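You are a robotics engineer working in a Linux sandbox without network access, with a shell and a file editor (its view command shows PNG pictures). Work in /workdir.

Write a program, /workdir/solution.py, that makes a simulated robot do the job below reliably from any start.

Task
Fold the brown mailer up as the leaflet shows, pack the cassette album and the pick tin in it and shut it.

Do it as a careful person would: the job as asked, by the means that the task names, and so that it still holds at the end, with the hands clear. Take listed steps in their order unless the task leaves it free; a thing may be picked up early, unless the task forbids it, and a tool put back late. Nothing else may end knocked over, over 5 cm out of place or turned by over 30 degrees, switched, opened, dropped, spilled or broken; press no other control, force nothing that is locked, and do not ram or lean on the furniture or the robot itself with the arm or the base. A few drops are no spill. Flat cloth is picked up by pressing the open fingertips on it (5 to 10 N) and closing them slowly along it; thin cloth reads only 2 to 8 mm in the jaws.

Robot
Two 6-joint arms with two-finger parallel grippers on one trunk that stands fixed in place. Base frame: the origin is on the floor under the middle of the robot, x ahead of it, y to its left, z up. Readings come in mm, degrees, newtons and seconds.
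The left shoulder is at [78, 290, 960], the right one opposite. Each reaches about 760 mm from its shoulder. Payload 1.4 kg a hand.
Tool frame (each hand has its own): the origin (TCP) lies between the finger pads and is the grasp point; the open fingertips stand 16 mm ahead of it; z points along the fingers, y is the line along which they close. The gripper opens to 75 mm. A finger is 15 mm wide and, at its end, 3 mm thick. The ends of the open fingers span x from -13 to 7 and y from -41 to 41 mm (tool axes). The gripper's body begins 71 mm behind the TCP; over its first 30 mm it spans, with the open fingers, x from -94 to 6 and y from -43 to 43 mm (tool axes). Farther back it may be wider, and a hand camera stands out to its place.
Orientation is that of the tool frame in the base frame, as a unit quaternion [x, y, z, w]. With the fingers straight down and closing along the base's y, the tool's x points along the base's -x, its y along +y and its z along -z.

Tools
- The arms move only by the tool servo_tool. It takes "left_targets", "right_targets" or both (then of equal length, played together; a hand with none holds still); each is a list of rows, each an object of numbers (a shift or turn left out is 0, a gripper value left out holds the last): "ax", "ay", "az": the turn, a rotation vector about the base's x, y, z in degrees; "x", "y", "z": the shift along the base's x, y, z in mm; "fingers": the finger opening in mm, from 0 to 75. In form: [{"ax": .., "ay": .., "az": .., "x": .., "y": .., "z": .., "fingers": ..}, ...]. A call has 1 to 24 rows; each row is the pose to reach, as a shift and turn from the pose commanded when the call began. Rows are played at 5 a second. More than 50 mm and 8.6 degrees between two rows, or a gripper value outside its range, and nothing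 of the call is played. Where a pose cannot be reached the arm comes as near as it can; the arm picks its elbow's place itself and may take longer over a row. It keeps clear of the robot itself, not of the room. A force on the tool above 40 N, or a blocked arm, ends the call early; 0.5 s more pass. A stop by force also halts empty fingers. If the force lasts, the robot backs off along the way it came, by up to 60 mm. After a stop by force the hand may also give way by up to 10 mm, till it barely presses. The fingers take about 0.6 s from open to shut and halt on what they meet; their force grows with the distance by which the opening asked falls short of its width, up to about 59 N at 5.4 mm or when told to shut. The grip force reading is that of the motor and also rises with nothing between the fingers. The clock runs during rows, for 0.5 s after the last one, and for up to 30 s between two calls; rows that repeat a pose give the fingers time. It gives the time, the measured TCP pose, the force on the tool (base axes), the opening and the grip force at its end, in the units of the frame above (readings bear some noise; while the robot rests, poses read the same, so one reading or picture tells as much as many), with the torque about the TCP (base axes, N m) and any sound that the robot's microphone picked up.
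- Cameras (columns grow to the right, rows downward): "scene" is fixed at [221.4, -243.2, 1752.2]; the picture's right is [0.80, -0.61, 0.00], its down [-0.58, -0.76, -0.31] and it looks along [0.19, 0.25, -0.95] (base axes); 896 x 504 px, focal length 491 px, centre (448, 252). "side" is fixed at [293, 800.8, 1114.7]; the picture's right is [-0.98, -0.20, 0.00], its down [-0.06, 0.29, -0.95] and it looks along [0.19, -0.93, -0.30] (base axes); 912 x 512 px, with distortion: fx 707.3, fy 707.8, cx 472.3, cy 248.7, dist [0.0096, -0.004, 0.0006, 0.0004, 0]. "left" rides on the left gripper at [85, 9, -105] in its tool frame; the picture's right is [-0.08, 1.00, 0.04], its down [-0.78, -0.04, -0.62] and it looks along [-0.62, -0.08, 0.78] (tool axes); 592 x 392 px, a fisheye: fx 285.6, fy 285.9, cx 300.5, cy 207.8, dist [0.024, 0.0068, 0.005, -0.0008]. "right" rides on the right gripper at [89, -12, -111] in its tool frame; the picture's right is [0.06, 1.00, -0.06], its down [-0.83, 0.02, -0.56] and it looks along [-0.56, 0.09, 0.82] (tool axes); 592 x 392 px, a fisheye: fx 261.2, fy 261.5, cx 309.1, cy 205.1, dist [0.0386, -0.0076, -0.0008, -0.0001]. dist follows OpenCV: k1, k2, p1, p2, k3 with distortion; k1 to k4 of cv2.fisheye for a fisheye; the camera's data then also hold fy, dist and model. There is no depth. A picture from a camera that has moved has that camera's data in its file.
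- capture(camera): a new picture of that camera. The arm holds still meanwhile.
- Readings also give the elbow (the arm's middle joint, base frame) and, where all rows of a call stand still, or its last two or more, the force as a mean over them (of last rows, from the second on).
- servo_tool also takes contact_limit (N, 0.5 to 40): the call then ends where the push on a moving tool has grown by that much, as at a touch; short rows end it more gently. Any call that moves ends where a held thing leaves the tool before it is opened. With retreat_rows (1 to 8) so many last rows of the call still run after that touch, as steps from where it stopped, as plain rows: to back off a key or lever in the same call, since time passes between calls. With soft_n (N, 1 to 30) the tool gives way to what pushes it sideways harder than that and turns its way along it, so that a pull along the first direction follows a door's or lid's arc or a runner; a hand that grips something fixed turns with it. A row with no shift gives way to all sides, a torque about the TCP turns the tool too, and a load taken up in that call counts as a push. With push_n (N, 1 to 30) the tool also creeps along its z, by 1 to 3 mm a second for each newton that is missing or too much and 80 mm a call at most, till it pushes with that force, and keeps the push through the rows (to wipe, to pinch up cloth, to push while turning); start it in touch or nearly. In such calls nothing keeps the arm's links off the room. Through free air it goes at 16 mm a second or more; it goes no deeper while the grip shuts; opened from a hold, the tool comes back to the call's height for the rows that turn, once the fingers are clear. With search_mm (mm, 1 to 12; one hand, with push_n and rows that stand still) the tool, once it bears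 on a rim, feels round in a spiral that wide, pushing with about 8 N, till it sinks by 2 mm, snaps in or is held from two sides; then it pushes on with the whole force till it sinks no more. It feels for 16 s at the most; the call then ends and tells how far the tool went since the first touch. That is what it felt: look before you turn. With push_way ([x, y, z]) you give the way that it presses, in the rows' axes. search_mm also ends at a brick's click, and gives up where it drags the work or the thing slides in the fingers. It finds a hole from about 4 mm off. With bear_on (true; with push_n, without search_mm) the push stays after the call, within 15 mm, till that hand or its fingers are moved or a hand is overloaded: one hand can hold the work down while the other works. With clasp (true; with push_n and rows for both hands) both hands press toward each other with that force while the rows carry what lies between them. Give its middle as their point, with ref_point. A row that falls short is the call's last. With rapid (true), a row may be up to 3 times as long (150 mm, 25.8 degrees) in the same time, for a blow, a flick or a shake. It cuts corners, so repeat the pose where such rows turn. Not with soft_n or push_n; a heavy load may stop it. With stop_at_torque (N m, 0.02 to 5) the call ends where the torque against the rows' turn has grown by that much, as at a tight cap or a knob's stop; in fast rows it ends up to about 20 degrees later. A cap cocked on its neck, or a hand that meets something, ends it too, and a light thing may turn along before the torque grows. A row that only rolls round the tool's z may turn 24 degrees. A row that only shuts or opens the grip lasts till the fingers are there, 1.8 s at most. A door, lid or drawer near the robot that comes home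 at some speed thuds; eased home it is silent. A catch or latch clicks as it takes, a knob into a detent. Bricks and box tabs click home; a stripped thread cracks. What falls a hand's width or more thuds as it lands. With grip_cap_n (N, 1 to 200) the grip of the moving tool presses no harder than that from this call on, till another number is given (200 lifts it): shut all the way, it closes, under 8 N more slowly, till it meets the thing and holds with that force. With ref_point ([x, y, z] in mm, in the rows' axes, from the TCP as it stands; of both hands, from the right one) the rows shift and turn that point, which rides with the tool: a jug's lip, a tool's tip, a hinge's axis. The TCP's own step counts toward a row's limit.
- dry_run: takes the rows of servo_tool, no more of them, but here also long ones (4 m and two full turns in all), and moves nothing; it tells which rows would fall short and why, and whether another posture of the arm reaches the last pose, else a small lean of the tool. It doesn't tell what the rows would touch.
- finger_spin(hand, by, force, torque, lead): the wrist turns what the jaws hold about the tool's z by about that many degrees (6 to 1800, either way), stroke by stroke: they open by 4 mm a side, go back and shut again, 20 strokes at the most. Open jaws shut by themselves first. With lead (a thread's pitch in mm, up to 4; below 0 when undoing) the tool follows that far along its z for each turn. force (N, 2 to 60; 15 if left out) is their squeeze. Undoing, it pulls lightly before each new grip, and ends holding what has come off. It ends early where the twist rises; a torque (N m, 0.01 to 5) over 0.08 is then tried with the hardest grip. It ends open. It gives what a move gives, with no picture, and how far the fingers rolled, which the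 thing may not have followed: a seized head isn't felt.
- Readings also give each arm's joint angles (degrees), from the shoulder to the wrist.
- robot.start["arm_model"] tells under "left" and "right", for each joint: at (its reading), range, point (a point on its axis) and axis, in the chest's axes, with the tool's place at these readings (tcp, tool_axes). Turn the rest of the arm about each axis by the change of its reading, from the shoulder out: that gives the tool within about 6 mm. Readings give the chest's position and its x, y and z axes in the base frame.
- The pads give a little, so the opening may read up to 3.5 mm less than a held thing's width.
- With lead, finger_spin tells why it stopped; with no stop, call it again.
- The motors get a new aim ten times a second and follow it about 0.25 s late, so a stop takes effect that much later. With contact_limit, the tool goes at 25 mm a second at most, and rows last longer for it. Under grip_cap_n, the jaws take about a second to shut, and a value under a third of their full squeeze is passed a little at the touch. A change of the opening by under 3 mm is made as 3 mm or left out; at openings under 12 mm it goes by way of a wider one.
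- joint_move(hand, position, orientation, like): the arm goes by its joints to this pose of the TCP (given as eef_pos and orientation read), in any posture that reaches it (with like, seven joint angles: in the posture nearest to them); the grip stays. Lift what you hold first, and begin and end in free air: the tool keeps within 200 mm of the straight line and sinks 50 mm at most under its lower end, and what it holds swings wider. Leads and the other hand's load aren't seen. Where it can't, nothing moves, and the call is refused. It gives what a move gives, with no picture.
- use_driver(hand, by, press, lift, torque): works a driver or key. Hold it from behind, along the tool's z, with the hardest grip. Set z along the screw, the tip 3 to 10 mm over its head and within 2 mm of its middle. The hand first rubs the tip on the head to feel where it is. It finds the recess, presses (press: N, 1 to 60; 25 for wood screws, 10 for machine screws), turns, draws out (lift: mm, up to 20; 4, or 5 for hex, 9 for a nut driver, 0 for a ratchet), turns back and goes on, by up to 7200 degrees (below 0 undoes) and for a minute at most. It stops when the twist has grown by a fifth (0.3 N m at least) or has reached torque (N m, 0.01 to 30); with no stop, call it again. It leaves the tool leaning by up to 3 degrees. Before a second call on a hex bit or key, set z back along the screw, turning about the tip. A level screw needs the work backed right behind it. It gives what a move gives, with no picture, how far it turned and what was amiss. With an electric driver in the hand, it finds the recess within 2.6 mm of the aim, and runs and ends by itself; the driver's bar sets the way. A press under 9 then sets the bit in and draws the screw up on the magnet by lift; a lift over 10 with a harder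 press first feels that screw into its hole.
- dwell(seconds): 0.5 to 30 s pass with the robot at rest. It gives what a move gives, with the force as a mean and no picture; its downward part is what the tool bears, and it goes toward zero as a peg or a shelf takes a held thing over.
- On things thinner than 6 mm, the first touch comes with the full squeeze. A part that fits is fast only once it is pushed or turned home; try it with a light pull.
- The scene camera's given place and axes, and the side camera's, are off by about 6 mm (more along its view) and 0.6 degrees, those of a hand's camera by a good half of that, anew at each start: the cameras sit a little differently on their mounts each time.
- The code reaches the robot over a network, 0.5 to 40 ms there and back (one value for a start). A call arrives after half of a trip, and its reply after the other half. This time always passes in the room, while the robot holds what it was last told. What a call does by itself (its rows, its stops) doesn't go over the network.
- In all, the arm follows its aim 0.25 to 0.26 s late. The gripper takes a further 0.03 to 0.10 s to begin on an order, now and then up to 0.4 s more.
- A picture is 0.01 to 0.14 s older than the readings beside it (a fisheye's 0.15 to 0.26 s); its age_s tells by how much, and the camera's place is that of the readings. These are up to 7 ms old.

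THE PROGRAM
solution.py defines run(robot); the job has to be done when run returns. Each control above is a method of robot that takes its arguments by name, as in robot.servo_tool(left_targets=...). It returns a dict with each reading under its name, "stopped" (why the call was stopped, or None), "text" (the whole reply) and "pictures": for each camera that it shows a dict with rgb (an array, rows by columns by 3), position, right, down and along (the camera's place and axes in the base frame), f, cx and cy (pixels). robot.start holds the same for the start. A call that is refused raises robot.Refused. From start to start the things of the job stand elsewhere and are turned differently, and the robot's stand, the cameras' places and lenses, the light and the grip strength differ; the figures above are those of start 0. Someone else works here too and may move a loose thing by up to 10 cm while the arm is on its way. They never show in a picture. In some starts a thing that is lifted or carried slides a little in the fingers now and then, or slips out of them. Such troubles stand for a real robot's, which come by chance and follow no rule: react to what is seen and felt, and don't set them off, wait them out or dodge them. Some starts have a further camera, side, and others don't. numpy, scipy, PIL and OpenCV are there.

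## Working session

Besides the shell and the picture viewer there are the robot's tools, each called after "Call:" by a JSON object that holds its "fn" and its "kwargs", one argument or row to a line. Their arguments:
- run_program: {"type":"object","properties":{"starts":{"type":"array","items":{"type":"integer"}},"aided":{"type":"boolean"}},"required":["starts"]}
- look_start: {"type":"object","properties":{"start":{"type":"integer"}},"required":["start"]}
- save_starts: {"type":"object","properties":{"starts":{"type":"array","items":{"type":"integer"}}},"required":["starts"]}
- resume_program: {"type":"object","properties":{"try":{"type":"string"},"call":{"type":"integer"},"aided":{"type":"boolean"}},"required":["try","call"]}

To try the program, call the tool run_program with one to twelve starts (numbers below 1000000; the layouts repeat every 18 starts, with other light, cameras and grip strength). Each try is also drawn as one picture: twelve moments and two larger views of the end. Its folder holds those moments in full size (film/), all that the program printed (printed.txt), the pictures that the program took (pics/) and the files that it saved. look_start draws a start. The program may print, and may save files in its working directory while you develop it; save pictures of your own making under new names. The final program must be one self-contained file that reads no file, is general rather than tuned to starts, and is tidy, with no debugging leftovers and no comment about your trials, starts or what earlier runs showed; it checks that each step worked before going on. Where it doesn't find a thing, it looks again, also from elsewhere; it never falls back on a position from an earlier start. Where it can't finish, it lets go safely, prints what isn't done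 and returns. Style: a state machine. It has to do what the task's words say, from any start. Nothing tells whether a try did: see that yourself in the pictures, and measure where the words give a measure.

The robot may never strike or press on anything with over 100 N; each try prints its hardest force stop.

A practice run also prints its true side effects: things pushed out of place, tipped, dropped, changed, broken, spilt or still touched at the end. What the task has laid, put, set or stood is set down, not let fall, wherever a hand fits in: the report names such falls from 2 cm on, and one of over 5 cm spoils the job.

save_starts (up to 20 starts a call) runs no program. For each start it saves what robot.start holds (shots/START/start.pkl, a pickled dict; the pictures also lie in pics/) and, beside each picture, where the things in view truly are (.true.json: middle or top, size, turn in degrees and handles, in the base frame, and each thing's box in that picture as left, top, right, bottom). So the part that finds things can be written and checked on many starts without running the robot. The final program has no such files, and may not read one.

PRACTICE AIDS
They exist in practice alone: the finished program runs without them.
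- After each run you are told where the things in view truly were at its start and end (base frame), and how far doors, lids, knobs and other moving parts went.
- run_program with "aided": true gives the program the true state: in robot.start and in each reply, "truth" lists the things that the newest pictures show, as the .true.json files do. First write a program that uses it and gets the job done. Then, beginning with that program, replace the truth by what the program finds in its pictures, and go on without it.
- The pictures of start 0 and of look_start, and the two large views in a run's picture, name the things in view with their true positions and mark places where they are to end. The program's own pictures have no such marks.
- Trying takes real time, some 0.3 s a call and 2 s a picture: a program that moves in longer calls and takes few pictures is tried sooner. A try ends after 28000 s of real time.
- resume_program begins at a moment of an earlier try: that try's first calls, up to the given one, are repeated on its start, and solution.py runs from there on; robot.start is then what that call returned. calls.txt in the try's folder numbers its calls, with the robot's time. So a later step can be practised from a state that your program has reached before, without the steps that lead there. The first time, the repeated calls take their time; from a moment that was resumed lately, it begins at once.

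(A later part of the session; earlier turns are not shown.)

```bash
cd /workdir && cat src/f_machine.py; cat dev/build.sh; cat dev/lg.sh; ls dev
```

```text
    # ------------------------------------------------------------ the state machine

    def next_state(self):
        """The first step whose result is not there, by what was last seen, and what it is to be done to."""
        if self.failures:
            return State.RECOVER, ()
        if self.work_place is None:
            return State.SURVEY, ()
        if self.missing():
            return State.FIND_THINGS, ()
        for hand, name in self.held.items():
            if name in THINGS:
                return State.PACK if len(self.locked) == 2 else State.SET_ASIDE, (name, hand)
        for name in THINGS:
            if name in self.things and (len(self.locked) == 2 or self.in_the_way(name) and self.tries[State.PICK_UP, (name,)] < 4):
                return State.PICK_UP, (name,)
        return self.next_for_lid() if len(self.locked) == 2 else self.next_for_tray()

    def next_for_tray(self):
        fold = self.belief
        if fold["front"] < 33:
            if fold["back"] < 15 and fold["right wing"] < 15:
                return State.HOOK_WING, ()
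            if fold["back"] < 15 or not self.in_place(1.2):
                return State.LIFT_LID, ()
            return State.FOLD_BACK if fold["back"] < 60 else State.RAISE_FRONT, ()
        if fold["front"] < 72:
            return State.FOLD_FRONT, ()
        for hand in HANDS:
            for ear, state in (("back", State.FOLD_BACK_EAR), ("front", State.FOLD_FRONT_EAR)):
                if fold[f"{hand} {ear} ear"] < 60 and fold[hand + " outer"] < 25:
                    return state, (hand,)
        hand = "left" if self.locked else "right"
        outer, rim, inner = self.side_angles(hand)
        if outer < 30:
            return State.HOOK_SIDE if 2 * outer + rim + inner < 10 else State.RAISE_SIDE, (hand,)
        return State.SEAT_SIDE if outer > 80 and rim + inner > 150 else State.LOCK_SIDE, (hand,)

    def next_for_lid(self):
        fold = self.belief
        if fold["lid"] < 30:
            for hand in HANDS[::-1]:
                if fold[hand + " wing"] < 75 or not self.tries[State.FOLD_WING, (hand,)]:
                    return State.FOLD_WING, (hand,)
            if fold["tuck"] < 33 or not self.tries[State.BEND_TUCK, ("left",)]:
                return State.BEND_TUCK, ("left",)
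        if fold["lid"] < 60:
            return State.SHUT_LID, ("left",)
        if fold["back"] + fold["lid"] < (180 if self.tries[State.PRESS_LID, ("left",)] < 2 else 177):
            return State.PRESS_LID, ("left",)
        return State.DONE, ()

    def recover(self):
        """After a step that failed: frees the hands of the mailer, and looks at all of it afresh."""
        for hand in HANDS:
            if self.held[hand] in THINGS and self.arms.grip(hand, 0, 20) > self.load_width - 9:
                self.arms.move({hand: [self.here(hand).back(30)]}, 15, hold=3)
            else:
                self.let_go(hand, np.clip(self.arms.gap(hand) + 12, 32 * bool(self.held[hand]), WIDE), 45)
        for hand in HANDS:
            if not self.held[hand] and self.failures == 1:
                self.step_aside(hand)
            elif not self.held[hand]:
                self.travel(hand, self.lookout(hand, self.failures + 1), 130)
        if self.work_place is not None:
            self.check({name: (self.belief[name], 4) for name in FOLDS}, 10)

    def put_back(self, hand):
        if self.held[hand] in THINGS:
            way = self.grasp(hand, self.load)[0]
            way.opening = 0
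            self.travel(hand, way.shifted(z=15), 125, self.load[5])
            self.set_down(hand, way, 30, 60)

    def withdraw(self, hand):
        if self.held[hand] not in THINGS:
            self.release(hand)
            self.travel(hand, self.lookout(hand, 0), 130)

    def attempt(self, purpose, step, *arguments):
        try:
            step(*arguments)
        except Failed as failure:
            print(f"While trying to {purpose.format(*arguments)}: {failure}")
            return False
        return True

    def run(self):
        state, arguments = self.next_state()
        while state is not State.DONE and self.tries[state, arguments] < TRIES.get(state, 5) and self.failures < 5:
            self.tries[state, arguments] += 1
            worked = self.attempt(state.value, getattr(self, state.name.lower()), *arguments)
            self.failures = 0 if worked else self.failures + 1
            state, arguments = self.next_state()
        for hand in HANDS:
            self.attempt("put back what the {} hand holds", self.put_back, hand)
            self.attempt("withdraw the {} hand", self.withdraw, hand)
        if state is State.DONE:
            print("The mailer is folded, packed and shut.")
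        else:
            left = ["fold the tray"] * (len(self.locked) < 2) + [f"pack the {name}" for name in THINGS if name not in self.packed]
            print(f"Could not {state.value.format(*arguments)}. Not done: {', '.join(left + ['shut the mailer'])}.")


class State(Enum):
    SURVEY = "find the mailer"
    FIND_THINGS = "find the cassette and the tin"
    PICK_UP = "pick up the {}"
    SET_ASIDE = "move the {} out of the way"
    HOOK_WING = "get a wing of the lid off the table"
    LIFT_LID = "lift the lid"
    FOLD_BACK = "fold up the back wall"
    RAISE_FRONT = "get the front wall off the table"
    FOLD_FRONT = "fold up the front wall"
    FOLD_BACK_EAR = "fold in the {} back ear"
    FOLD_FRONT_EAR = "fold in the {} front ear"
    HOOK_SIDE = "get the {} side flap off the table"
    RAISE_SIDE = "fold up the {} side wall"
    LOCK_SIDE = "roll the {} side wall into its slots"
    SEAT_SIDE = "press the {} side wall's tabs home"
    PACK = "pack the {}"
    FOLD_WING = "fold in the lid's {} wing"
    BEND_TUCK = "fold the tuck flap"
    SHUT_LID = "shut the lid"
    PRESS_LID = "press the lid home"
    RECOVER = "get clear of the mailer and look at it"
    DONE = "done"


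TRIES = {State.HOOK_WING: 10, State.HOOK_SIDE: 8, State.PICK_UP: 10, State.FIND_THINGS: 10, State.RECOVER: 30}


def run(robot):
    Job(robot).run()
#!/bin/bash
# usage: build.sh 'python statements on j' [run call]   |   build.sh final
cd /workdir
cat src/[a-z]_*.py > solution.py
[ "$1" = final ] && exit
python3 - "$@" >> solution.py <<'P'
import sys,glob,base64,zlib
print(open('dev/harness.py').read())
print('def experiment(j):\n    '+sys.argv[1].replace('\n','\n    '))
if len(sys.argv)>2:
    d=glob.glob(f'runs/{sys.argv[2]}*')[0]; n=int(sys.argv[3])
    print('RESUME=',(n,base64.b64encode(zlib.compress(open(f'{d}/cp{n:03d}.pkl','rb').read()))))
else: print('RESUME=None')
P
python3 -m py_compile solution.py
#!/bin/bash
# lg.sh run from to [width]
awk -v a=$2 -v b=$3 '{n=($1~/^[0-9]+$/)?$1:(($2~/^[0-9]+$/)?$2:n)} n>=a&&n<=b' /workdir/runs/$1/log.txt | sed -E "s,(ca|pt)=[^ ]* ?,,g" | cut -c1-${4:-150}
armarm.pkl
build.sh
clr.py
ds.py
e1.py
e2.py
e3.py
ed.py
feas.py
fitk.py
fitkin.py
harness.py
last.sh
lg.sh
lgt.sh
lib0.py
mk.sh
mont.py
mv.py
rc.py
rect.py
replay.py
scan2.py
scanev.py
smoke.py
sum.py
t1.py
t10.py
t11.py
t12.py
t2.py
t3.py
t4.py
t5.py
t6.py
t7.py
t8.py
t9.py
th.py
ths.py
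trk.py
vis0.py
vw.py
```

```bash
cd /workdir && cat src/c_vision.py; cat dev/harness.py
```

```text
# ---------------------------------------------------------------- pictures

DIRECTIONS = 8
MODES = 14
LEVEL = (np.zeros(3, np.float32), np.eye(3, dtype=np.float32))
FINGER_APEX = np.array([5.6, 1.6, 14.3])
SHAPE = ["place", "table", "size"] + FOLDS
PLAY = np.array([0.12, 0.12, 0.15, 0.25, 0.25, 0.25])       # of the joints, in degrees


def sample(image, pixels):
    pixels = np.asarray(pixels, np.float32)
    return cv2.remap(image, pixels[..., 0], pixels[..., 1], cv2.INTER_LINEAR, borderValue=0)


def look_up(maps, layers, pixels):
    column, row = np.moveaxis(np.clip(np.rint(pixels), 0, np.array(maps.shape[:0:-1]) - 1).astype(int), -1, 0)
    return maps[layers, row, column]


class View:
    """One picture with its lens. For a camera on a hand, the arm's joint readings are given, and whether it is loaded."""

    def __init__(self, camera, picture, joints=None, loaded=False):
        self.camera, self.lens, self.joints = camera, picture, joints
        self.play = PLAY * (3 if loaded else 1)
        self.name = f"view {id(self)}"
        self.eye = np.array(picture["position"], float)
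        self.axes = frame(picture["along"], picture["right"])
        if joints is not None:
            tcp, axes = forward(SIDE[camera], joints)[:2]
            self.eye, self.axes = (self.eye - tcp) @ axes, axes.T @ self.axes
        rgb = cv2.GaussianBlur(picture["rgb"].astype(np.float32), (0, 0), 0.7)
        self.colour = np.log(rgb + 6) @ np.float32([[0.4, 2, 0], [0.45, -2, -1.5], [0.15, 0, 1.5]])
        self.colour[..., 1:] = cv2.GaussianBlur(self.colour[..., 1:], (0, 0), 1.0)
        light = cv2.morphologyEx(rgb.max(2), cv2.MORPH_CLOSE, np.ones((9, 9)))
        self.maps = {}
        self.lit = cv2.erode((light > 0.35 * np.percentile(light, 75)).astype(np.float32), np.ones((5, 5)))

    def pose(self, values):
        """Where the camera truly is."""
        mount = values[self.camera + " camera"]
        eye, axes = self.eye + self.axes @ mount[:3], self.axes @ turn(mount[3:])
        if self.joints is None:
            return eye, axes
        tcp, tool = true_pose(self.camera, self.joints + values.get(self.name, 0), values)
        return tcp + tool @ eye, tool @ axes

    def project(self, pose, points):
        x, y, z = np.moveaxis((points - pose[0]) @ pose[1], -1, 0)
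        lens, k = self.lens, self.lens.get("dist")
        if lens.get("model") == "fisheye":
            radius = np.hypot(x, y) + 1e-9
            angle = np.arctan2(radius, z)
            scale = angle * np.polyval([k[3], k[2], k[1], k[0], 1], np.minimum(angle, 1.5) ** 2) / radius
            x, y = x * scale, y * scale
        else:
            x, y = x / np.maximum(z, 1), y / np.maximum(z, 1)
            if k is not None:
                r = np.minimum(x * x + y * y, 2)
                scale = np.polyval([k[4], k[1], k[0], 1], r)
                x, y = (x * scale + 2 * k[2] * x * y + k[3] * (r + 2 * x * x),
                        y * scale + 2 * k[3] * x * y + k[2] * (r + 2 * y * y))
        return np.stack([lens["f"] * x + lens["cx"], lens.get("fy", lens["f"]) * y + lens["cy"]], -1)

    def edge_maps(self, radius):
        """For each direction: how much more edge there is within the radius than round about."""
        if radius not in self.maps:
            gx, gy = (cv2.Sobel(self.colour, cv2.CV_32F, i, 1 - i, scale=1 / 8) for i in (1, 0))
            angles = np.arange(DIRECTIONS, dtype=np.float32) * 180 / DIRECTIONS
            slopes = [np.linalg.norm(gx * cos(angle) + gy * sin(angle), axis=2) for angle in angles]
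            disc = cv2.getStructuringElement(cv2.MORPH_ELLIPSE, (2 * radius + 1,) * 2)
            self.maps[radius] = np.zeros((DIRECTIONS, *self.lit.shape), np.float32)
            for i, along in enumerate(slopes):
                edge = np.maximum(slopes[i - DIRECTIONS // 2] - 1.5 * along - 0.006, 0)
                edge = cv2.GaussianBlur(cv2.dilate(edge / (edge + 0.03) * self.lit, disc), (0, 0), 0.5 + radius / 2)
                self.maps[radius][i, 1:-1, 1:-1] = (edge - cv2.blur(edge, (31 + 4 * radius,) * 2) * self.lit)[1:-1, 1:-1]
        return self.maps[radius]

    def edge_scores(self, radius, pose, points, tangents):
        maps, pixels = self.edge_maps(radius), self.project(pose, points)
        way = self.project(pose, points + tangents) - pixels
        direction = np.rint(np.arctan2(way[..., 1], way[..., 0]) * DIRECTIONS / np.pi).astype(int) % DIRECTIONS
        return look_up(maps, direction, pixels)

    @cached_property
    def paint(self):
        """How much more orange, more teal and darker each pixel is than those round about."""
        light, red, blue = np.moveaxis(self.colour, -1, 0)
        small = median_filter(self.colour[4::8, 4::8, :2], (13, 13, 1))
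        ground = cv2.resize(small, light.shape[::-1])
        maps = np.clip([np.minimum(red - np.maximum(ground[..., 1], 0.6), -0.6 - blue) / 0.3,
                        np.minimum(-0.1 - red, 0.3 - blue) / 0.25, (ground[..., 0] - light - 0.4) / 0.4], 0, 1)
        maps = np.array([shade - cv2.blur(shade, (121, 121)) for shade in maps])
        return np.pad(maps[:, 1:-1, 1:-1], ((0, 0), (1, 1), (1, 1)))

    def block_scores(self, values, name, blocks, blur):
        """For each block: how well its edges, give or take so many millimetres, and how well its colours fit."""
        pose, (middle, halves) = self.pose(values), block_frame(blocks)
        eye = np.linalg.solve(np.swapaxes(halves, 1, 2), np.swapaxes(pose[0] - middle, 1, 2))[..., 0]
        radius = int(np.clip(blur * self.lens["f"] / np.linalg.norm(middle.mean(0) - pose[0]), 1, 8))
        points, along, one, other = block_edges(name)
        edges = self.edge_scores(radius, pose, middle + points @ halves, unit(along @ halves))
        spots, normals, colours = block_spots(name)
        paint = look_up(self.paint, colours, self.project(pose, middle + spots @ halves))
        areas = np.maximum(eye @ normals.T - 1, 0)
        return np.array([np.average(edges, 1, (np.maximum(eye @ one.T, eye @ other.T) > 1) + 1e-9), np.average(paint, 1, areas + 1e-9)])

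    def match(self, values, lines, reach):
        """Finds the mailer's lines within reach of where they should be: numbers, pixels, normals."""
        pose = self.pose(values)
        points, outward, normals, kinds, _ = lines
        pixels = self.project(pose, points)
        along = unit(self.project(pose, points + np.cross(normals, outward)) - pixels)
        across = along[:, ::-1] * [1, -1]
        scale = ((self.project(pose, points + outward) - pixels) * across).sum(1)
        across *= np.sign(scale)[:, None]
        half = np.abs(((self.project(pose, points + normals * CARD / 2) - pixels) * across).sum(1))
        dark = np.where(kinds == CUT, (((pose[0] - points) * outward).sum(1) > 0) & (half > 0.3), kinds != BEND)
        half = np.where(kinds == CUT, half, 2 * np.abs(scale) * (kinds != BEND))[:, None]
        steps = np.arange(-reach - 1, reach + 1.5, 0.5)

        def read(image, offset):
            spots = pixels[:, None] + (steps + offset)[..., None] * across[:, None]
            return np.mean([sample(image, spots + k * along[:, None]) for k in (-3, -1, 1, 3)], 0)

        inside, outside = read(self.colour, -half - 1.5), read(self.colour, half + 1.5)
        middle = (read(self.colour, -half / 2) + read(self.colour, half / 2))[..., 0] / 2
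        ridge = np.minimum(inside, outside)[..., 0] * 0.6 + (inside + outside)[..., 0] * 0.2 - middle
        step = np.linalg.norm(read(self.colour, half + 1) - read(self.colour, half - 1), axis=2) - 0.03
        strength = np.where(dark[:, None], ridge, step)
        liking = np.maximum(strength, 0) * np.exp(-0.7 * (steps / reach) ** 2)
        peaks = (strength[:, 1:-1] >= strength[:, :-2]) & (strength[:, 1:-1] > strength[:, 2:])
        i, k = np.arange(len(points)), (liking[:, 1:-1] * peaks).argmax(1) + 1
        before, best, after = strength[i, k - 1], strength[i, k], strength[i, k + 1]
        offset = steps[k] + 0.25 * (before - after) / (before - 2 * best + after - 1e-9)
        good = peaks[i, k - 1] & (best > 0.025) & (read(self.lit, 0 * half)[i, k] > 0.99)
        good &= (kinds != UNSEEN) & ~hidden_by_mailer(values, pose[0], points)
        if good.any():
            tint = inside[i, k, 1:]
            good &= np.linalg.norm(tint - np.median(tint[good], 0), axis=1) < 0.35
        return i[good], (pixels + across * offset[:, None])[good], across[good]

    def fingertips(self, opening):
        """The pixels of the two fingertips, which stand dark against the card."""
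        light = cv2.resize(self.colour[..., 0], None, fx=4, fy=4, interpolation=cv2.INTER_CUBIC)
        found = []
        for s in (-1, 1):
            apex = FINGER_APEX * [1, s, 1] + [0, s * opening / 2, 0]
            pixel, root = self.project((self.eye, self.axes), np.array([apex, apex - [5, 0, 15]]))
            left, top = (4 * pixel - 100).astype(int)
            patch = light[top:top + 240, left:left + 200]
            dark = patch < np.log(np.exp(np.percentile(patch, [4, 60])).mean())
            _, labels, stats, _ = cv2.connectedComponentsWithStats(dark.astype(np.uint8))
            spots = (np.argwhere(labels == 1 + stats[1:, 4].argmax())[:, ::-1] + [left, top] - 1.5) / 4
            height = spots @ unit(pixel - root)
            found.append(spots[height > height.max() - 1.5].mean(0))
        return np.array(found)


def evidence(values, views):
    """How much speaks for this state of the mailer: its lines in view count for it where they show, else against it."""
    points, outward, normals, kinds, _ = mailer_lines(values)
    points, tangents, total = points[kinds <= BEND], np.cross(normals, outward)[kinds <= BEND], 0
    for view in views:
        pose = view.pose(values)
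        shown = ~hidden_by_mailer(values, pose[0], points) & (sample(view.lit, view.project(pose, points)[None])[0] > 0.99)
        total += (view.edge_scores(1 if view.joints is None else 2, pose, points, tangents)[shown] - 0.25).sum()
    return total


class Belief:
    """What is known of the arms, the cameras and the mailer: named values with their covariance."""

    def __init__(self):
        self.values, self.cov = {}, np.zeros((0, 0))
        self.random = np.random.default_rng(0)
        self.set("place", [375, 0, 0], [70, 100, 20])
        self.set("table", 740, 12)
        self.set("size", USUAL_SIZE, [5, 4, 3])
        for name in FOLDS:
            self.set(name, 0, 0)
        self.set("scene camera", np.zeros(6), [6, 6, 12, 0.6, 0.6, 0.6])
        for hand in HANDS:
            self.set(hand + " camera", np.zeros(6), [4, 4, 6, 0.4, 0.4, 0.4])
            self.set(hand + " joints", [0] * 6 + [0, 0.25, 0, 0.6, 1, 0.4] + [0] * 6,
                     [0.8, 0.8, 0.8, 2.5, 2.5, 3] + [0, 0.2, 0.3, 0.5, 0.5, 0.5] + [10, 6, 5, 0.4, 0.5, 0])

    def __getitem__(self, name):
        value = self.values[name]
        return value[0] if len(value) == 1 else value

    def slots(self, *names):
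        owners = np.array([name for name, value in self.values.items() for _ in value])
        return np.concatenate([np.flatnonzero(owners == name) for name in names])

    def drop(self, name):
        if name in self.values:
            slots = self.slots(name)
            self.cov = np.delete(np.delete(self.cov, slots, 0), slots, 1)
            del self.values[name]

    def set(self, name, value, spread):
        self.drop(name)
        self.values[name] = np.array(value, float, ndmin=1)
        self.cov = np.pad(self.cov, (0, len(self.values[name])))
        self.doubt(name, spread)

    def doubt(self, name, spread):
        slots = self.slots(name)
        self.cov[slots, slots] += np.square(spread)

    def spread(self, name):
        return np.sqrt(np.diag(self.cov)[self.slots(name)])

    def moved(self, change):
        ends = np.cumsum([len(value) for value in self.values.values()])
        return {name: value + change[end - len(value):end] for (name, value), end in zip(self.values.items(), ends)}

    def slopes(self, function, names):
        """A function's value, and its derivatives by those of the named values that are in doubt."""
        value = function(self.values)
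        slopes = np.zeros(value.shape + (len(self.cov),))
        for slot in self.slots(*names):
            if self.cov[slot, slot] > 0:
                slopes[..., slot] = (function(self.moved(0.01 * (np.arange(len(self.cov)) == slot))) - value) / 0.01
        return value, slopes

    def seen_from(self, view, points, slopes):
        """Points of the room and their derivatives, in a camera's axes."""
        names = [name for name in (view.camera + " camera", view.camera + " joints", view.name) if name in self.values]
        pose, pose_slopes = self.slopes(lambda values: np.vstack(view.pose(values)), names)
        return ((points - pose[0]) @ pose[1:],
                pose[1:].T @ (slopes - pose_slopes[0]) + np.tensordot(points - pose[0], pose_slopes[1:], 1))

    def weigh(self, slopes, misses, noise, done):
        """The change that best explains the misses, outliers apart, and the covariance after it."""
        change = np.zeros(len(self.cov))
        for _ in range(5):
            weighted = slopes.T / (4 * (noise ** 2 + (misses - slopes @ change) ** 2))
            cov = np.linalg.solve(np.eye(len(change)) + self.cov @ (weighted @ slopes), self.cov)
            change = cov @ (weighted @ (misses + slopes @ done)) - done
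        return change, (cov + cov.T) / 2

    def learn_fingertips(self, view, opening):
        def pixels(values):
            mount = values[view.camera + " camera"]
            tips = np.array([FINGER_APEX * [1, s, 1] + [0, s * opening / 2, 0] for s in (-1, 1)])
            return view.project((view.eye + view.axes @ mount[:3], view.axes @ turn(mount[3:])), tips).ravel()

        expected, slopes = self.slopes(pixels, [view.camera + " camera"])
        misses = view.fingertips(opening).ravel() - expected
        if np.abs(misses[:2] - misses[2:]).max() < 14:
            gain = self.cov @ slopes.T @ np.linalg.inv(slopes @ self.cov @ slopes.T + np.eye(4))
            self.values, self.cov = self.moved(gain @ misses), self.cov - gain @ slopes @ self.cov

    def search(self, views, radii, count=2500):
        """Tries many states drawn from the belief, ever more closely, and takes the one that fits the edges best."""
        strengths, ways = np.linalg.eigh(self.cov)
        root = ways * np.sqrt(np.maximum(strengths, 0))
        _, outward, normals, kinds, _ = mailer_lines(self.values)
        points, point_slopes = self.slopes(lambda values: mailer_lines(values)[0], SHAPE)
        sights, angular = [], []
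        for view in views:
            eye, axes = view.pose(self.values)
            use = (kinds <= BEND) & ~hidden_by_mailer(self.values, eye, points) & (unit(points - eye) @ axes[:, 2] > 0.4)
            seen, slopes = self.seen_from(view, points[use], point_slopes[use])
            sights.append((view, seen.astype(np.float32), slopes @ root, (np.cross(normals, outward)[use] @ axes).astype(np.float32)))
            angular.append(np.cross(slopes @ root, (seen / (seen ** 2).sum(1)[:, None])[..., None], axis=1) * view.lens["f"])
        angular = np.vstack(angular)
        modes = np.linalg.eigh(np.tensordot(angular, angular, ((0, 1), (0, 1))))[1][:, -MODES:]
        sizes = np.sqrt(np.percentile(((angular @ modes) ** 2).sum(1), 95, axis=0)) + 1e-9
        draws = self.random.normal(size=(count, MODES)) * 1.2 * np.minimum(1, sizes / radii[0])
        for radius in np.repeat(radii, 2):
            draws[-1] = 0
            scores = sum(view.edge_scores(radius, LEVEL, seen + np.tensordot(draws, slopes @ modes, (1, 2)).astype(np.float32), tangents).sum(1)
                         for view, seen, slopes, tangents in sights)
            best = draws[np.argsort(0.15 * (draws ** 2).sum(1) - scores)[:30]]
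            jitter = self.random.normal(size=(600, MODES)) * np.minimum(0.4, 0.6 * radius / sizes)
            draws = np.vstack([best, np.repeat(best, 20, 0) + jitter])
        change = root @ modes @ best[0]
        self.values = self.moved(change)
        return change

    def refine(self, views, reaches, done=0):
        """Fits all values to the lines in the views. Gives the numbers of the points that agree, view by view."""
        done = done + np.zeros(len(self.cov))
        for reach in reaches:
            lines = mailer_lines(self.values)
            points, point_slopes = self.slopes(lambda values: mailer_lines(values)[0], SHAPE)
            slopes, misses, agreeing = [], [], []
            for view in views:
                numbers, pixels, across = view.match(self.values, lines, reach)
                seen, seen_slopes = self.seen_from(view, points[numbers], point_slopes[numbers])
                expected = view.project(LEVEL, seen)
                lens = ((view.project(LEVEL, seen[:, None] + 0.01 * np.eye(3)) - expected[:, None]) * across[:, None]).sum(2)
                slopes.append(np.einsum("ij,ijk->ik", lens / 0.01, seen_slopes))
                misses.append(((pixels - expected) * across).sum(1))
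                agreeing.append(numbers[np.abs(misses[-1]) < 1.2])
            change, cov = self.weigh(np.vstack(slopes), np.concatenate(misses), max(0.6, reach / 5), done)
            self.values, done = self.moved(change), done + change
        self.cov = cov
        return agreeing

    def copy(self):
        other = Belief()
        other.values, other.cov = dict(self.values), self.cov.copy()
        return other

    def found_anew(self, view):
        """The belief after looking for the mailer all over the table, and how many of its points agree with the view."""
        trials = []
        for yaw in range(-36, 37, 18):
            trial = self.copy()
            trial.set("place", self["place"] + [0, 0, yaw], [70, 100, 8])
            trials.append((trial, len(trial.refine([view], (5, 3, 2, 2), trial.search([view], (5, 3, 2), 6000))[0])))
        return max(trials, key=lambda pair: pair[1])

    def find_thing(self, name, views, blocks):
        """The block that fits a thing best, beginning from these, and how well its edges and its colours fit."""
        usual = np.array(THINGS[name])
        for blur in (9, 9, 6, 6, 4, 4, 2.5, 2.5, 1.5, 1.5):
            fits = sum(view.block_scores(self.values, name, blocks, blur) for view in views)
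            scores = (2 * fits[0] + fits[1]) * (1 - 3 * ((blocks[:, 5:] / usual - 1) ** 2).sum(1) - blocks[:, 4] / 900)
            best, fit, blocks = blocks[scores.argmax()], fits[:, scores.argmax()], blocks[np.argsort(-scores)]
            cells = blocks[:, :5] // (2 * blur * np.array([1, 1, 1, 3, 1]))
            kept = blocks[np.sort(np.unique(cells, axis=0, return_index=True)[1])[:int(10 * blur)]]
            jitter = self.random.normal(size=(30, *kept.shape)) * [blur / 1.5, blur / 1.5, 0, blur, 0, *(usual / 50)]
            blocks = np.vstack([kept, *(kept + jitter)])
        return best, fit

    def scatter(self, block, reach, count):
        """So many blocks like this one, whose first values differ from its by up to the reach."""
        return block + self.random.uniform(-1, 1, (count, 8)) * np.pad(reach, (0, 8 - len(reach)))

    def scan(self, views, names):
        """Tries these creases all along their course, and takes other angles for them if those fit clearly better."""
        keys, now = np.reshape(COURSES[names], (-1, len(names))), np.array([self[name] for name in names])
        step = 1.5 if names[0] in ("back", "lid") else 4
        course = np.vstack([np.linspace(a, b, int(np.abs(b - a).max() / step) + 1) for a, b in zip(keys, keys[1:])] + [now])
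        scores = np.array([evidence({**self.values, **dict(zip(names, angles[:, None]))}, views) for angles in course])
        near = np.abs(course - now).max(1) < 3 * step
        if scores[~near].max() < scores[near].max() + 3:
            return False
        for name, angle in zip(names, course[scores.argmax()]):
            self.set(name, angle, 2 * step)
        return True

    def track(self, views, courses=()):
        """Follows the mailer from where it should be, and checks these courses. Gives the evidence for the result."""
        riding = [view for view in views if view.joints is not None]
        for view in riding:
            self.set(view.name, np.zeros(6), view.play)
        for _ in range(3):
            before = self.cov
            self.refine(views, (6, 3, 2), self.search(views, (8, 4, 2)))
            after, self.cov = self.cov, before
            if not [names for names in courses if self.scan(views, names)]:
                self.cov = after
                break
        result = evidence(self.values, views)
        for view in riding:
            self.drop(view.name)
        return result


# ---- dev harness
import pickle, json, base64, zlib, copy
np.set_printoptions(precision=1,suppress=True,linewidth=200)
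_LOG=open('log.txt','w')
def log(*a): print(*a,file=_LOG,flush=True)
_AB={'front wall':'F','back wall':'B','lid':'L','tuck flap':'T'}
def _ab(n):
    n=n.replace('brown mailer ',''); return _AB.get(n) or ''.join(w[0] for w in n.split())
def _v(a): return '('+' '.join(f'{x:.1f}' for x in a)+')'
def _i(a): return "("+" ".join(str(round(x)) for x in a)+")"
class Spy:
    def __init__(s,robot,n): s.r=robot; s.n=n; s.start=robot.start; s.Refused=robot.Refused; s.seen={}; s.T={}; s.note(robot.start); s.pics=[]
    def note(s,r):
        for t in r.get('truth',[]): s.T[_ab(t['name'])]={**t,'n':s.n}
    def news(s):
        o=[]
        for k,t in s.T.items():
            x=(f"{t['now']:.0f}" if abs(t['now'])>0.5 else "0") if 'now' in t else (f"{[int(c) for c in t['centre']]}{t['yaw']:.0f}/{t['tilt']}".replace(' ','') if 'tilt' in t else '0')
            if s.seen.get(k,'0')!=x: o.append(f'{k}={x}')
            s.seen[k]=x
        return ' '.join(o)
    def __getattr__(s,name):
        def f(**k):
            s.n+=1; r=getattr(s.r,name)(**k); s.note(r)
            ex={a:b for a,b in r.items() if not a.startswith(('left','right','chest')) and a not in('text','t','truth','pictures','stops so far') and b}
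            if ex: log('   !!',s.n,str(ex.get('stopped') or ex)[:90])
            if 'short' in r.get('text','') or 'near' in r.get('text',''): log('   ??',s.n,[l for l in r['text'].split('\n') if 'short' in l or 'near' in l][:1])
            return r
        return f
QUIET=[]
_move=Arms.move
def _m(s,paths,*a,**k):
    import sys
    try: _move(s,paths,*a,**k)
    finally:
        o=f"{s.robot.n} {sys._getframe(1).f_code.co_name} "
        for h in paths:
            p=s.tip(h)[0]; m=s.margin(h,paths[h]); o+=f"{h[0]}{_i(p)} g{s.readings[h+'_finger_gap']:.0f} e{_i(p-paths[h][-1].tip)} F{_i(s.force(h))} "+(f'M{m:.0f} ' if m<3 else '')
        if not QUIET: log(o,s.robot.news())
        checkpoint()
Arms.move=_m
_take=Job.take
def _t(s,camera):
    v=_take(s,camera); r=s.robot
    pickle.dump(dict(camera=camera,picture=v.lens,joints=v.joints,values=s.belief.values,cov=s.belief.cov,truth=r.T,arms={h:(s.arms.joints(h),s.arms.readings[h+'_finger_gap']) for h in HANDS}),open(f'view{r.n:03d}.pkl','wb')); return v
Job.take=_t
_TR={'front':'F','back':'B','lid':'L','tuck':'T',**{f'{h} {n}':h[0]+k for h in HANDS for n,k in(('front ear','fe'),('back ear','be'),('wing','lw'),('outer','ow'),('rim','wt'),('inner','iw'))}}
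_check=Job.check
def _c(s,folds,slide=4):
    B=s.belief; r=s.robot; pre=(dict(B.values),B.cov.copy(),folds,slide,set(s.locked),dict(s.held)); n0=r.n; t0=time.process_time()
    fit=_check(s,folds,slide); T=r.T; pickle.dump(pre,open(f'pre{r.n:03d}.pkl','wb')); tag='SEE'; o=' '.join(f'{_TR[n]}:{B[n]:.0f}' for n in folds if abs(B[n])>3 or len(folds)<6)
    if T:
        m=T['bm']; p=np.array([*m['centre'][:2],m['yaw']+90])
        if not hasattr(s,'gauge'): s.gauge=(B['place']-p)*[1,1,0]
        e=B['place']-p-s.gauge; bad=[f"{_TR[n]}:{B[n]:.0f}/{T[_TR[n]]['now']:.0f}" for n in FOLDS if _TR[n] in T and T[_TR[n]].get('n',0)>n0 and abs(B[n]-T[_TR[n]]['now'])>(10 if 'ear' in n else 7)]
        if bad or (np.abs(e)>[9,7,2.5]).any(): tag='VIS'
        o=f"e{_i(e)} {' '.join(bad)} | {o}"
    else: o=f"{_i(B['place'])} {o}"
    log(r.n,tag,f'{fit:.0f}',o,'|',r.news(),f'{time.process_time()-t0:.0f}s'); checkpoint(); return fit
Job.check=_c
_ft=Belief.find_thing
def _f(s,name,views,blocks):
    b,fit=_ft(s,name,views,blocks); r=_JOB.robot; t=r.T.get({'cassette':'ca','tin':'pt'}[name])
    log(r.n,'THING',name,_i(b),f'fit {fit[0]:.2f} {fit[1]:.2f}',f"e{_i([*(b[:2]-t['centre'][:2]),(b[3]-t['yaw']+90)%180-90])} tilt {t['tilt']}" if t else ''); return b,fit
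Belief.find_thing=_f
_ns=Job.next_state; STOP=[]
import time
def _n(s):
    r=_ns(s); log(s.robot.n,'STATE',r[0].name,*r[1],f"t={s.arms.readings['t']:.0f}"); checkpoint()
    if r[0].name in STOP: raise SystemExit
    return r
Job.next_state=_n
def print(*a,_p=print,**k): _p(*a,**k) if k else log('OK' if 'packed and shut' in str(a) else 'FAIL',*a)
def checkpoint():
    j=_JOB; st=({k:v if k!='tries' else {(a.name,b):c for (a,b),c in v.items()} for k,v in j.__dict__.items() if k not in('robot','arms','belief')},{k:v for k,v in j.arms.__dict__.items() if k not in('robot','belief','readings')},(j.belief.values,j.belief.cov),j.robot.T)
    pickle.dump(st,open(f'cp{j.robot.n:03d}.pkl','wb'))
def snap(*cams):
    for c in cams: _JOB.take(c)
    log(_JOB.robot.n,'snap',cams,_JOB.robot.news()); checkpoint()
def need(k,lo,hi=999):
    x=_JOB.robot.T[k]['now']
    if not lo<=x<=hi: raise Failed(f'{k}={x}')
def run(robot):
    global _JOB
    j=_JOB=Job(Spy(robot,RESUME[0] if RESUME else 0))
    if RESUME:
        a,b,c,T=pickle.loads(zlib.decompress(base64.b64decode(RESUME[1]))); j.__dict__.update(a); j.tries=Counter({(State[x],y):z for (x,y),z in j.tries.items()}); j.arms.__dict__.update(b); j.belief.values,j.belief.cov=c; j.robot.T={**T,**j.robot.T}
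    try: experiment(j)
    except SystemExit: pass
    except Exception:
        import traceback; log(' | '.join(l.strip()[:150] for l in traceback.format_exc().split('\n')[-9:] if not l.startswith('    '))); snap('side' if 'side' in robot.start['pictures'] else 'scene')
    j.robot.seen={}; log('END',j.robot.news())
```

```bash
cd /workdir && cat src/b_model.py; cat dev/rc.py
```

```text
# ---------------------------------------------------------------- the mailer
# Its own axes: u from the front wall toward the lid, v to the left, z up from the table.

CARD = 3.0
RIM = 6.6
CUT, SLOT, BEND, CREASE, UNSEEN = range(5)      # kinds of line; a bend is a folded crease seen from outside


class Panel:
    """A panel of the flat blank. Its outline begins and ends on its crease."""

    def __init__(self, parent, outline, bare=()):
        self.parent = parent
        self.outline = np.array(outline, float)
        self.bare = bare
        along = unit(self.outline[-1] - self.outline[0])
        away = self.outline.mean(0) - self.outline[0]
        self.out = np.append(unit(away - along * (away @ along)), 0)
        self.axis = np.cross(self.out, UP)
        self.pivot = np.append((self.outline[0] + self.outline[-1]) / 2, CARD / 2)


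def cut_blank(size):
    """The panels of a blank with this half length, half width and wall height."""
    a, b, h = size
    ear, top, wing = a - 3.3, b + h - 1, a - 11
    ear_end, lid_end, rim, end = ear + 0.92 * b, top + 2 * b - 5, a + h + RIM, a + 2 * h + 2.5
    flap = 0.83 * h
    tuck = [(lid_end, wing - 2), (lid_end + 0.6 * flap, wing - 2), (lid_end + 0.88 * flap, wing - 7.5),
            (lid_end + flap, wing - 20)]
    panels = {
        "base": Panel(None, [(-b, a), (b, a), (b, -a), (-b, -a)], (0, 1, 2)),
        "front": Panel("base", [(-b, ear), (-top, ear), (-top, 12), (-top, -12), (-top, -ear), (-b, -ear)], (0, 2, 4)),
        "back": Panel("base", [(b, ear), (top, ear), (top, -ear), (b, -ear)], (0, 1, 2)),
        "lid": Panel("back", [(top, wing), (lid_end, wing), (lid_end, -wing), (top, -wing)], (0, 1, 2)),
        "tuck": Panel("lid", tuck + [(u, -v) for u, v in tuck[::-1]]),
    }
    ear_shape = np.array([(b + 3, ear), (b + 3, ear_end - 4), (b + 7, ear_end), (b + 0.68 * h, ear_end),
                          (top - 3.5, ear + 0.55 * b), (top - 2, ear)])
    wing_shape = np.array([(top + 3, wing), (top + 0.1 * h, wing + 0.26 * flap), (top + 0.25 * h, wing + 0.54 * flap),
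                           (top + 0.49 * h, wing + 0.79 * flap), (top + 0.83 * h, wing + flap),
                           (lid_end - 0.45 * h, wing + flap), (lid_end - 0.14 * h, wing)])
    outer_shape = np.array([(-b - 1.5, a), (-b - 1.5, a + h), (b + 1.5, a + h), (b + 1.5, a)])
    rim_shape = np.array([(2.5 - b, a + h), (2.5 - b, rim), (b - 2.5, rim), (b - 2.5, a + h)])
    inner_shape = np.array([(2.5 - b, rim), (5 - b, end), (12 - 0.52 * b, end), (0.52 * b - 12, end),
                            (b - 5, end), (b - 2.5, rim)])
    for hand, s in SIDE.items():
        panels[hand + " front ear"] = Panel("front", ear_shape * [-1, s])
        panels[hand + " back ear"] = Panel("back", ear_shape * [1, s])
        panels[hand + " wing"] = Panel("lid", wing_shape * [1, s])
        panels[hand + " outer"] = Panel("base", outer_shape * [1, s], (1,))
        panels[hand + " rim"] = Panel(hand + " outer", rim_shape * [1, s], (0, 1, 2))
        panels[hand + " inner"] = Panel(hand + " rim", inner_shape * [1, s], (1, 3))
    return panels


USUAL_SIZE = np.array([96.0, 59.0, 57.5])
USUAL_BLANK = cut_blank(USUAL_SIZE)
FOLDS = list(USUAL_BLANK)[1:]

# The creases that move together, and the angles that they pass through as the mailer is folded.
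COURSES = {("back",): [0, 95], ("front",): [0, 100], ("lid",): [-25, 92], ("tuck",): [0, 100]}
for side in HANDS:
    COURSES[side + " outer", side + " rim", side + " inner"] = [
        (0, 0, 0), (2, 45, 2), (46, 42, 0), (52, 57, 58), (62, 70, 85), (90, 80, 99)]
    COURSES.update({(f"{side} {name}",): [-10, 100] for name in ("back ear", "front ear", "wing")})


def place_panels(values):
    """The panels, and for each the turn and shift that take it from the flat blank into the room."""
    panels = cut_blank(values["size"])
    places = {"base": (rot("z", values["place"][2]), np.append(values["place"][:2], values["table"]))}
    for name in FOLDS:
        panel = panels[name]
        axes, origin = places[panel.parent]
        folded = axes @ turn(panel.axis * values[name])
        places[name] = (folded, origin + (axes - folded) @ panel.pivot)
    return panels, places


def mailer_lines(values):
    """Points along the mailer's lines: place, outward way, face normal, kind and panel."""
    panels, places = place_panels(values)
    a, b, _ = values["size"]
    points, outward, normals, kinds, owners = [], [], [], [], []
    for number, (name, panel) in enumerate(panels.items()):
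        corners, usual = panel.outline, USUAL_BLANK[name].outline
        lines = [(corners[i], corners[i + 1], CUT, np.hypot(*(usual[i] - usual[i + 1])) // 7)
                 for i in range(len(corners) - 1) if i not in panel.bare]
        if panel.parent:
            lines += [(corners[-1], corners[0], kind, np.hypot(*(usual[0] - usual[-1])) // 10) for kind in (CREASE, BEND)]
        else:
            lines += [(np.array([u - 9, v]), np.array([u + 9, v]), SLOT, 4)
                      for u in (-0.52 * b, 0.52 * b) for v in (RIM - a, a - RIM)]
        axes, origin = places[name]
        for start, end, kind, count in lines:
            count = int(count)
            way = end - start
            out = np.array([way[1], -way[0]]) / np.hypot(*way)
            out *= np.sign(out @ (start - corners.mean(0)))
            flat = start + np.outer((np.arange(count) + 0.5) / max(count, 1), way)
            ways = axes @ turn(-panel.axis * values[name] / 2) if kind == BEND else axes
            points.append(origin + flat @ axes[:, :2].T + (axes - ways * (kind == BEND))[:, 2] * CARD / 2)
            outward += [axes[:, :2] @ out] * count
            normals += [axes[:, 2]] * count
            kinds += [UNSEEN if kind == BEND and values[name] < 35 else kind] * count
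            owners += [number] * count
    return np.vstack(points), np.array(outward), np.array(normals), np.array(kinds), np.array(owners)


def hidden_by_mailer(values, eye, points):
    """Which points have a panel between them and the eye."""
    panels, places = place_panels(values)
    hidden = np.zeros(len(points), bool)
    for name, panel in panels.items():
        axes, origin = places[name]
        start, way = (points - origin) @ axes, unit(eye - points) @ axes
        depth = CARD / 2 - start[:, 2]
        distance = depth / (way[:, 2] + 1e-9)
        hit = (start + way * distance[:, None])[:, None, :2] - panel.outline
        sides = unit(np.roll(panel.outline, -1, 0) - panel.outline)
        inside = hit[..., 0] * sides[:, 1] - hit[..., 1] * sides[:, 0]
        hidden |= (distance > 0) & (np.abs(depth) > 1) & ((inside.min(1) > -1) | (inside.max(1) < 1))
    return hidden


# ---------------------------------------------------------------- the things to pack
# Each is a block: x, y, the height that it rests on, its turn, its roll about its length (0 or 90), and its three sizes.

THINGS = {"cassette": (110.0, 17, 70), "tin": (60.0, 40, 16)}      # usual length, width and height
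ORANGE, TEAL, DARK = range(3)


def block_frame(block):
    """A block's middle, and its three half axes as rows."""
    axes = Rotation.from_euler("ZX", block[..., 3:5], degrees=True).as_matrix()
    halves = np.swapaxes(axes, -1, -2) * block[..., 5:, None] / 2
    return block[..., None, :3] + UP * np.abs(halves).sum(-2, keepdims=True), halves


def block_extent(block):
    """Length, width and height as it lies."""
    return block[[5, 7, 6] if block[4] else [5, 6, 7]]


def stands(block):
    return block_extent(block)[2] > block_extent(block)[1]


def block_edges(name):
    """Points along the edges, in half axes: place, the way along the edge, and the normals of its two faces."""
    rows = []
    for k, length in enumerate(THINGS[name]):
        along, one, other = np.roll(np.eye(3), -k, 0)
        rows += [(share * along + s * one + t * other, along, s * one, t * other)
                 for share in np.linspace(-0.7, 0.7, int(length / 20) + 2) for s in (-1, 1) for t in (-1, 1)]
    return np.swapaxes(rows, 0, 1)


def block_points(name, block):
    middle, halves = block_frame(block)
    return middle + block_edges(name)[0] @ halves


def block_spots(name):
    """Spots on the faces, in half axes: place, normal and colour. The cassette is orange, with dark waves below."""
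    spots = [(np.roll([s, i, j], k), np.roll([s, 0, 0], k))
             for k in range(3) for s in (-1, 1) for i in (-0.7, 0, 0.7) for j in (-0.7, 0, 0.7)]
    points, normals = np.swapaxes(spots, 0, 1)
    waves = (normals[:, 1] != 0) & (points[:, 2] < 0)
    return points, normals, TEAL if name == "tin" else np.where(waves, DARK, ORANGE)
"""re-runs a recorded check (runs >= 093)"""
import os; os.environ['OPENBLAS_NUM_THREADS']='1'
from dev.trk import *
cv2.setNumThreads(1)
K={'front':'F','back':'B','lid':'L','tuck':'T',**{f'{h} {n}':h[0]+k for h in HANDS for n,k in(('front ear','fe'),('back ear','be'),('wing','lw'),('outer','ow'),('rim','wt'),('inner','iw'))}}
def setup(run,n):
    run='/workdir/runs/'+run; j=Job(Fake()); B=j.belief
    B.values,B.cov,folds,slide,j.locked,j.held=pickle.load(open(f'{run}/pre{n:03d}.pkl','rb'))
    ds={d['camera']:d for d in(pickle.load(open(f'{run}/view{k:03d}.pkl','rb')) for k in(n-2,n-1,n))}
    j.views={c:View(c,d['picture'],d['joints'],j.held.get(c)) for c,d in ds.items()}; j.take=j.views.get; j.T=ds['scene']['truth']
    j.post=pickle.load(open(f'{run}/cp{n:03d}.pkl','rb'))[2][0]
    return j,folds,slide
def bad(j): return ' '.join(f"{K[f]}={j.belief[f]:.0f}({j.T[K[f]]['now']:.0f})" for f in FOLDS if K[f] in j.T and abs(j.belief[f]-j.T[K[f]]['now'])>(12 if 'ear' in f or 'wing' in f else 9))
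def pic(j,H=380): sheet([draw(v,j.belief,None,H) for v in j.views.values()],2)
def allchecks(pat): return [(f.split('/')[-2],int(f[-7:-4])) for f in sorted(glob.glob(f'/workdir/runs/{pat}*/pre*.pkl'))]
```

```bash
cd /workdir; dev/lg.sh 096_start19 335 400 170
```

```text
335 pick_up r(205 427 16) g39 e(3 -2 3) F(0 0 -1)  
335 STATE PACK tin right t=729
337 travel r(4 1 37) g39 e(0 1 -2) F(0 0 0) M-0  
338 set_down r(4 1 25) g38 e(0 1 1) F(-1 1 6)  
339 let_go r(4 1 26) g38 e(0 -1 1) F(-1 0 5)  
341 let_go r(-44 -3 89) g52 e(-1 -2 -1) F(1 -1 0)  
344 SEE 70 e(7 1 0)  |  |  1s
344 STATE FOLD_WING right t=743
345 travel r(4 199 113) g58 e(4 -1 3) F(0 0 0)  
346 travel l(-60 40 74) g35 e(-1 0 0) F(0 0 1)  
347 hold_front l(-60 39 36) g35 e(-1 0 2) F(0 0 1)  
349 hold_front l(-61 40 34) g2 e(-1 1 0) F(1 -1 8)  bm=[426,-15,750]-92/0 
352 SEE 55 e(4 2 0)  | F:89 |  1s
353 travel r(105 149 114) g13 e(-1 0 -3) F(-1 -1 0)  
354 fold_wing r(54 78 120) g66 e(0 -3 3) F(0 2 0)  bm=[427,-13,750]-91/0 rlw=31 L=-16
355 fold_wing r(51 47 118) g16 e(1 -2 3) F(-1 1 1)  bm=[427,-13,750]-91/1 F=90 rlw=24 L=2
356 fold_wing r(54 139 148) g69 e(0 0 2) F(1 0 -1)  bm=[427,-13,750]-91/0 F=89 B=91
359 SEE 54 e(5 1 0)  | rlw:26 L:-9 |  5s
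359 STATE FOLD_WING right t=773
360 travel r(92 151 130) g13 e(-1 2 3) F(-2 -1 0)  
361 fold_wing r(55 75 117) g66 e(0 -6 0) F(0 0 1)  bm=[426,-13,750]-91/0 rlw=46 L=-13
362 fold_wing r(58 50 115) g16 e(8 1 0) F(-1 7 1)  bm=[431,-7,750]-87/0 rlw=26 L=3 T=-1
363 fold_wing r(56 138 146) g69 e(2 -1 0) F(1 0 -1)  bm=[430,-8,750]-88/0 rlw=35
366 SEE 56 e(4 1 0)  | rlw:38 L:-9 |  5s
366 STATE FOLD_WING right t=791
367 travel r(93 147 126) g13 e(0 -2 -1) F(-2 0 0)  liw=98
368 fold_wing r(52 74 119) g66 e(-3 -6 2) F(0 0 1)  bm=[430,-8,750]-89/0 rlw=46 L=-9
369 fold_wing r(57 52 116) g17 e(7 3 1) F(-1 9 2)  bm=[433,-5,750]-86/0 rlw=25 L=2
370 fold_wing r(54 141 146) g69 e(0 1 0) F(0 0 -1)  bm=[431,-7,750]-88/0 rlw=35
373 SEE 53 e(5 1 0)  | rlw:39 L:-9 |  4s
373 STATE FOLD_WING right t=809
374 travel r(92 151 127) g14 e(-1 2 0) F(-2 -1 0)  
375 fold_wing r(53 74 118) g65 e(-1 -7 1) F(-1 0 1)  bm=[430,-7,750]-88/0 rlw=46 L=-9
376 fold_wing r(56 53 115) g15 e(6 4 0) F(-1 9 3)  bm=[434,-3,750]-86/0 rlw=23 L=3 T=-2
377 fold_wing r(55 139 145) g69 e(2 0 -1) F(0 0 -1)  bm=[432,-5,750]-87/0 rlw=34
380 SEE 53 e(5 1 0)  | rlw:35 L:-9 |  4s
380 STATE FOLD_WING right t=827
381 travel r(93 148 127) g13 e(0 -1 -1) F(-2 -1 0)  bm=[432,-5,750]-88/0 
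382 fold_wing r(53 75 120) g66 e(-2 -5 3) F(-2 0 0)  bm=[431,-6,750]-88/0 rlw=46 L=-9
383 fold_wing r(57 53 116) g16 e(7 4 1) F(-1 10 3)  bm=[435,-2,750]-85/0 rlw=24 L=2
384 fold_wing r(54 140 145) g69 e(0 0 -1) F(0 0 -1)  bm=[432,-4,750]-87/0 rlw=34
387 SEE 49 e(8 1 0)  | rlw:35 L:-9 |  4s
387 STATE FOLD_WING right t=845
388 let_go l(-61 40 36) g2 e(2 -1 2) F(1 0 -1)  bm=[432,-5,750]-87/0 
390 let_go l(-61 73 81) g32 e(2 -1 1) F(0 0 -1)  
391 travel l(2 198 113) g60 e(2 -2 3) F(-2 0 0)  L=-9
392 travel l(-129 432 182) g75 e(0 -2 -1) F(-1 -1 -1)  T=1
393 travel r(0 199 109) g60 e(0 -1 -1) F(2 0 0)  
394 travel r(-170 405 185) g75 e(0 0 2) F(0 0 -1)  
FAIL Could not fold in the lid's right wing. Not done: shut the mailer.
END bm=[432,-5,750]-87/0 rfe=90 F=89 row=90 rwt=80 riw=100 rbe=90 lfe=90 B=91 low=90 lwt=81 rlw=34 lbe=90 liw=98 L=-9 T=1
```

```bash
cd /workdir && dev/lg.sh 096_start31 320 380 170
```

```text
320 pick_up r(115 321 19) g39 e(2 -2 2) F(0 0 -2)  
320 STATE PACK tin right t=736
321 travel r(0 0 39) g39 e(-1 0 0) F(0 0 0)  
322 set_down r(4 1 28) g39 e(4 1 4) F(-4 2 10)  
323 let_go r(10 -3 33) g39 e(6 -3 5) F(0 -1 -1)  
325 let_go r(-37 -2 98) g53 e(1 -1 2) F(1 -1 -1)  
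328 SEE 73 e(1 -2 1)  |  |  1s
328 STATE FOLD_WING right t=748
329 travel r(5 200 111) g59 e(5 0 1) F(-2 0 0)  
330 travel l(-59 48 71) g35 e(-1 -2 1) F(0 0 1)  
331 hold_front l(-56 52 30) g35 e(1 2 0) F(0 0 0)  
333 hold_front l(-56 54 28) g2 e(1 4 -2) F(0 0 10)  bm=[411,-5,744]-90/0 
336 SEE 58 e(1 -2 0)  | F:89 |  1s
337 travel r(81 157 125) g13 e(-1 0 0) F(-2 -1 0)  
338 fold_wing r(50 86 111) g63 e(-3 -5 0) F(0 1 0)  rlw=34 L=1
339 fold_wing r(48 60 110) g14 e(1 -2 1) F(-2 1 1)  bm=[411,-5,744]-89/0 rlw=24 L=3
340 fold_wing r(52 149 140) g67 e(0 -1 0) F(0 0 -1)  B=91 rlw=26 L=1
343 SEE 58 e(-1 -2 0)  | rlw:27 L:2 |  5s
343 STATE FOLD_WING right t=777
344 travel r(81 157 124) g13 e(0 0 -1) F(-2 -1 0)  
345 fold_wing r(50 87 113) g63 e(-3 -4 3) F(-1 0 1)  rlw=34
346 fold_wing r(49 60 111) g15 e(2 -2 2) F(-2 0 0)  rlw=24 L=3
347 fold_wing r(52 150 141) g66 e(1 0 1) F(2 0 0)  rlw=26 L=1
350 SEE 55 e(0 -2 0)  | rlw:27 L:1 |  4s
350 STATE FOLD_WING right t=794
351 travel r(82 157 126) g13 e(0 0 1) F(-2 -1 0)  
352 fold_wing r(51 87 112) g63 e(-2 -5 1) F(0 0 0)  rlw=34
353 fold_wing r(49 61 109) g14 e(1 -1 0) F(-1 0 1)  rlw=23 L=2
354 fold_wing r(52 150 139) g66 e(0 1 -1) F(0 0 -1)  rlw=25 L=1
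357 SEE 56 e(-1 -1 0)  | rlw:27 L:1 |  4s
357 STATE FOLD_WING right t=811
358 travel r(83 158 124) g13 e(1 1 -1) F(0 0 0)  
359 fold_wing r(48 86 112) g63 e(-5 -5 1) F(-1 1 0)  rlw=34
360 fold_wing r(47 59 109) g14 e(0 -3 1) F(-1 1 0)  rlw=24 L=3
361 fold_wing r(51 149 140) g67 e(-1 -1 0) F(0 0 -1)  rlw=25 L=1
364 SEE 56 e(-1 -1 0)  | rlw:26 L:2 |  4s
364 STATE FOLD_WING right t=828
365 travel r(81 157 125) g13 e(-1 0 0) F(-2 -1 0)  
366 fold_wing r(50 88 110) g63 e(-3 -4 0) F(0 3 1)  rlw=101 L=0
367 fold_wing r(48 63 107) g13 e(1 0 -2) F(-2 2 0)  bm=[412,-4,744]-89/0 rlw=164 L=4
368 fold_wing r(51 149 139) g67 e(-1 0 -1) F(0 0 -1)  B=90 rlw=87
371 VIS 63 e(-2 -2 0) rlw:63/87 | rlw:63 L:-1 |  4s
371 STATE FOLD_WING right t=845
372 let_go l(-52 52 30) g2 e(1 0 2) F(-3 0 1)  
374 let_go l(-46 86 76) g32 e(6 0 2) F(1 0 -1)  
375 travel l(3 202 111) g60 e(3 2 1) F(-1 0 0)  
376 travel l(-120 425 191) g73 e(-1 -1 1) F(-1 -1 -1)  L=0
377 travel r(-2 198 108) g61 e(-2 -2 -2) F(2 0 0)  
378 travel r(-132 415 191) g75 e(1 1 1) F(-1 0 0)  
FAIL Could not fold in the lid's right wing. Not done: shut the mailer.
END bm=[412,-4,744]-89/0 lfe=90 rfe=90 low=90 lwt=80 liw=99 rwt=80 riw=99 F=89 row=90 lbe=90 rbe=90 B=90 llw=-1 rlw=87 rt=[517,405,503]-91/0 m=[624,402,487]-91/0
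```

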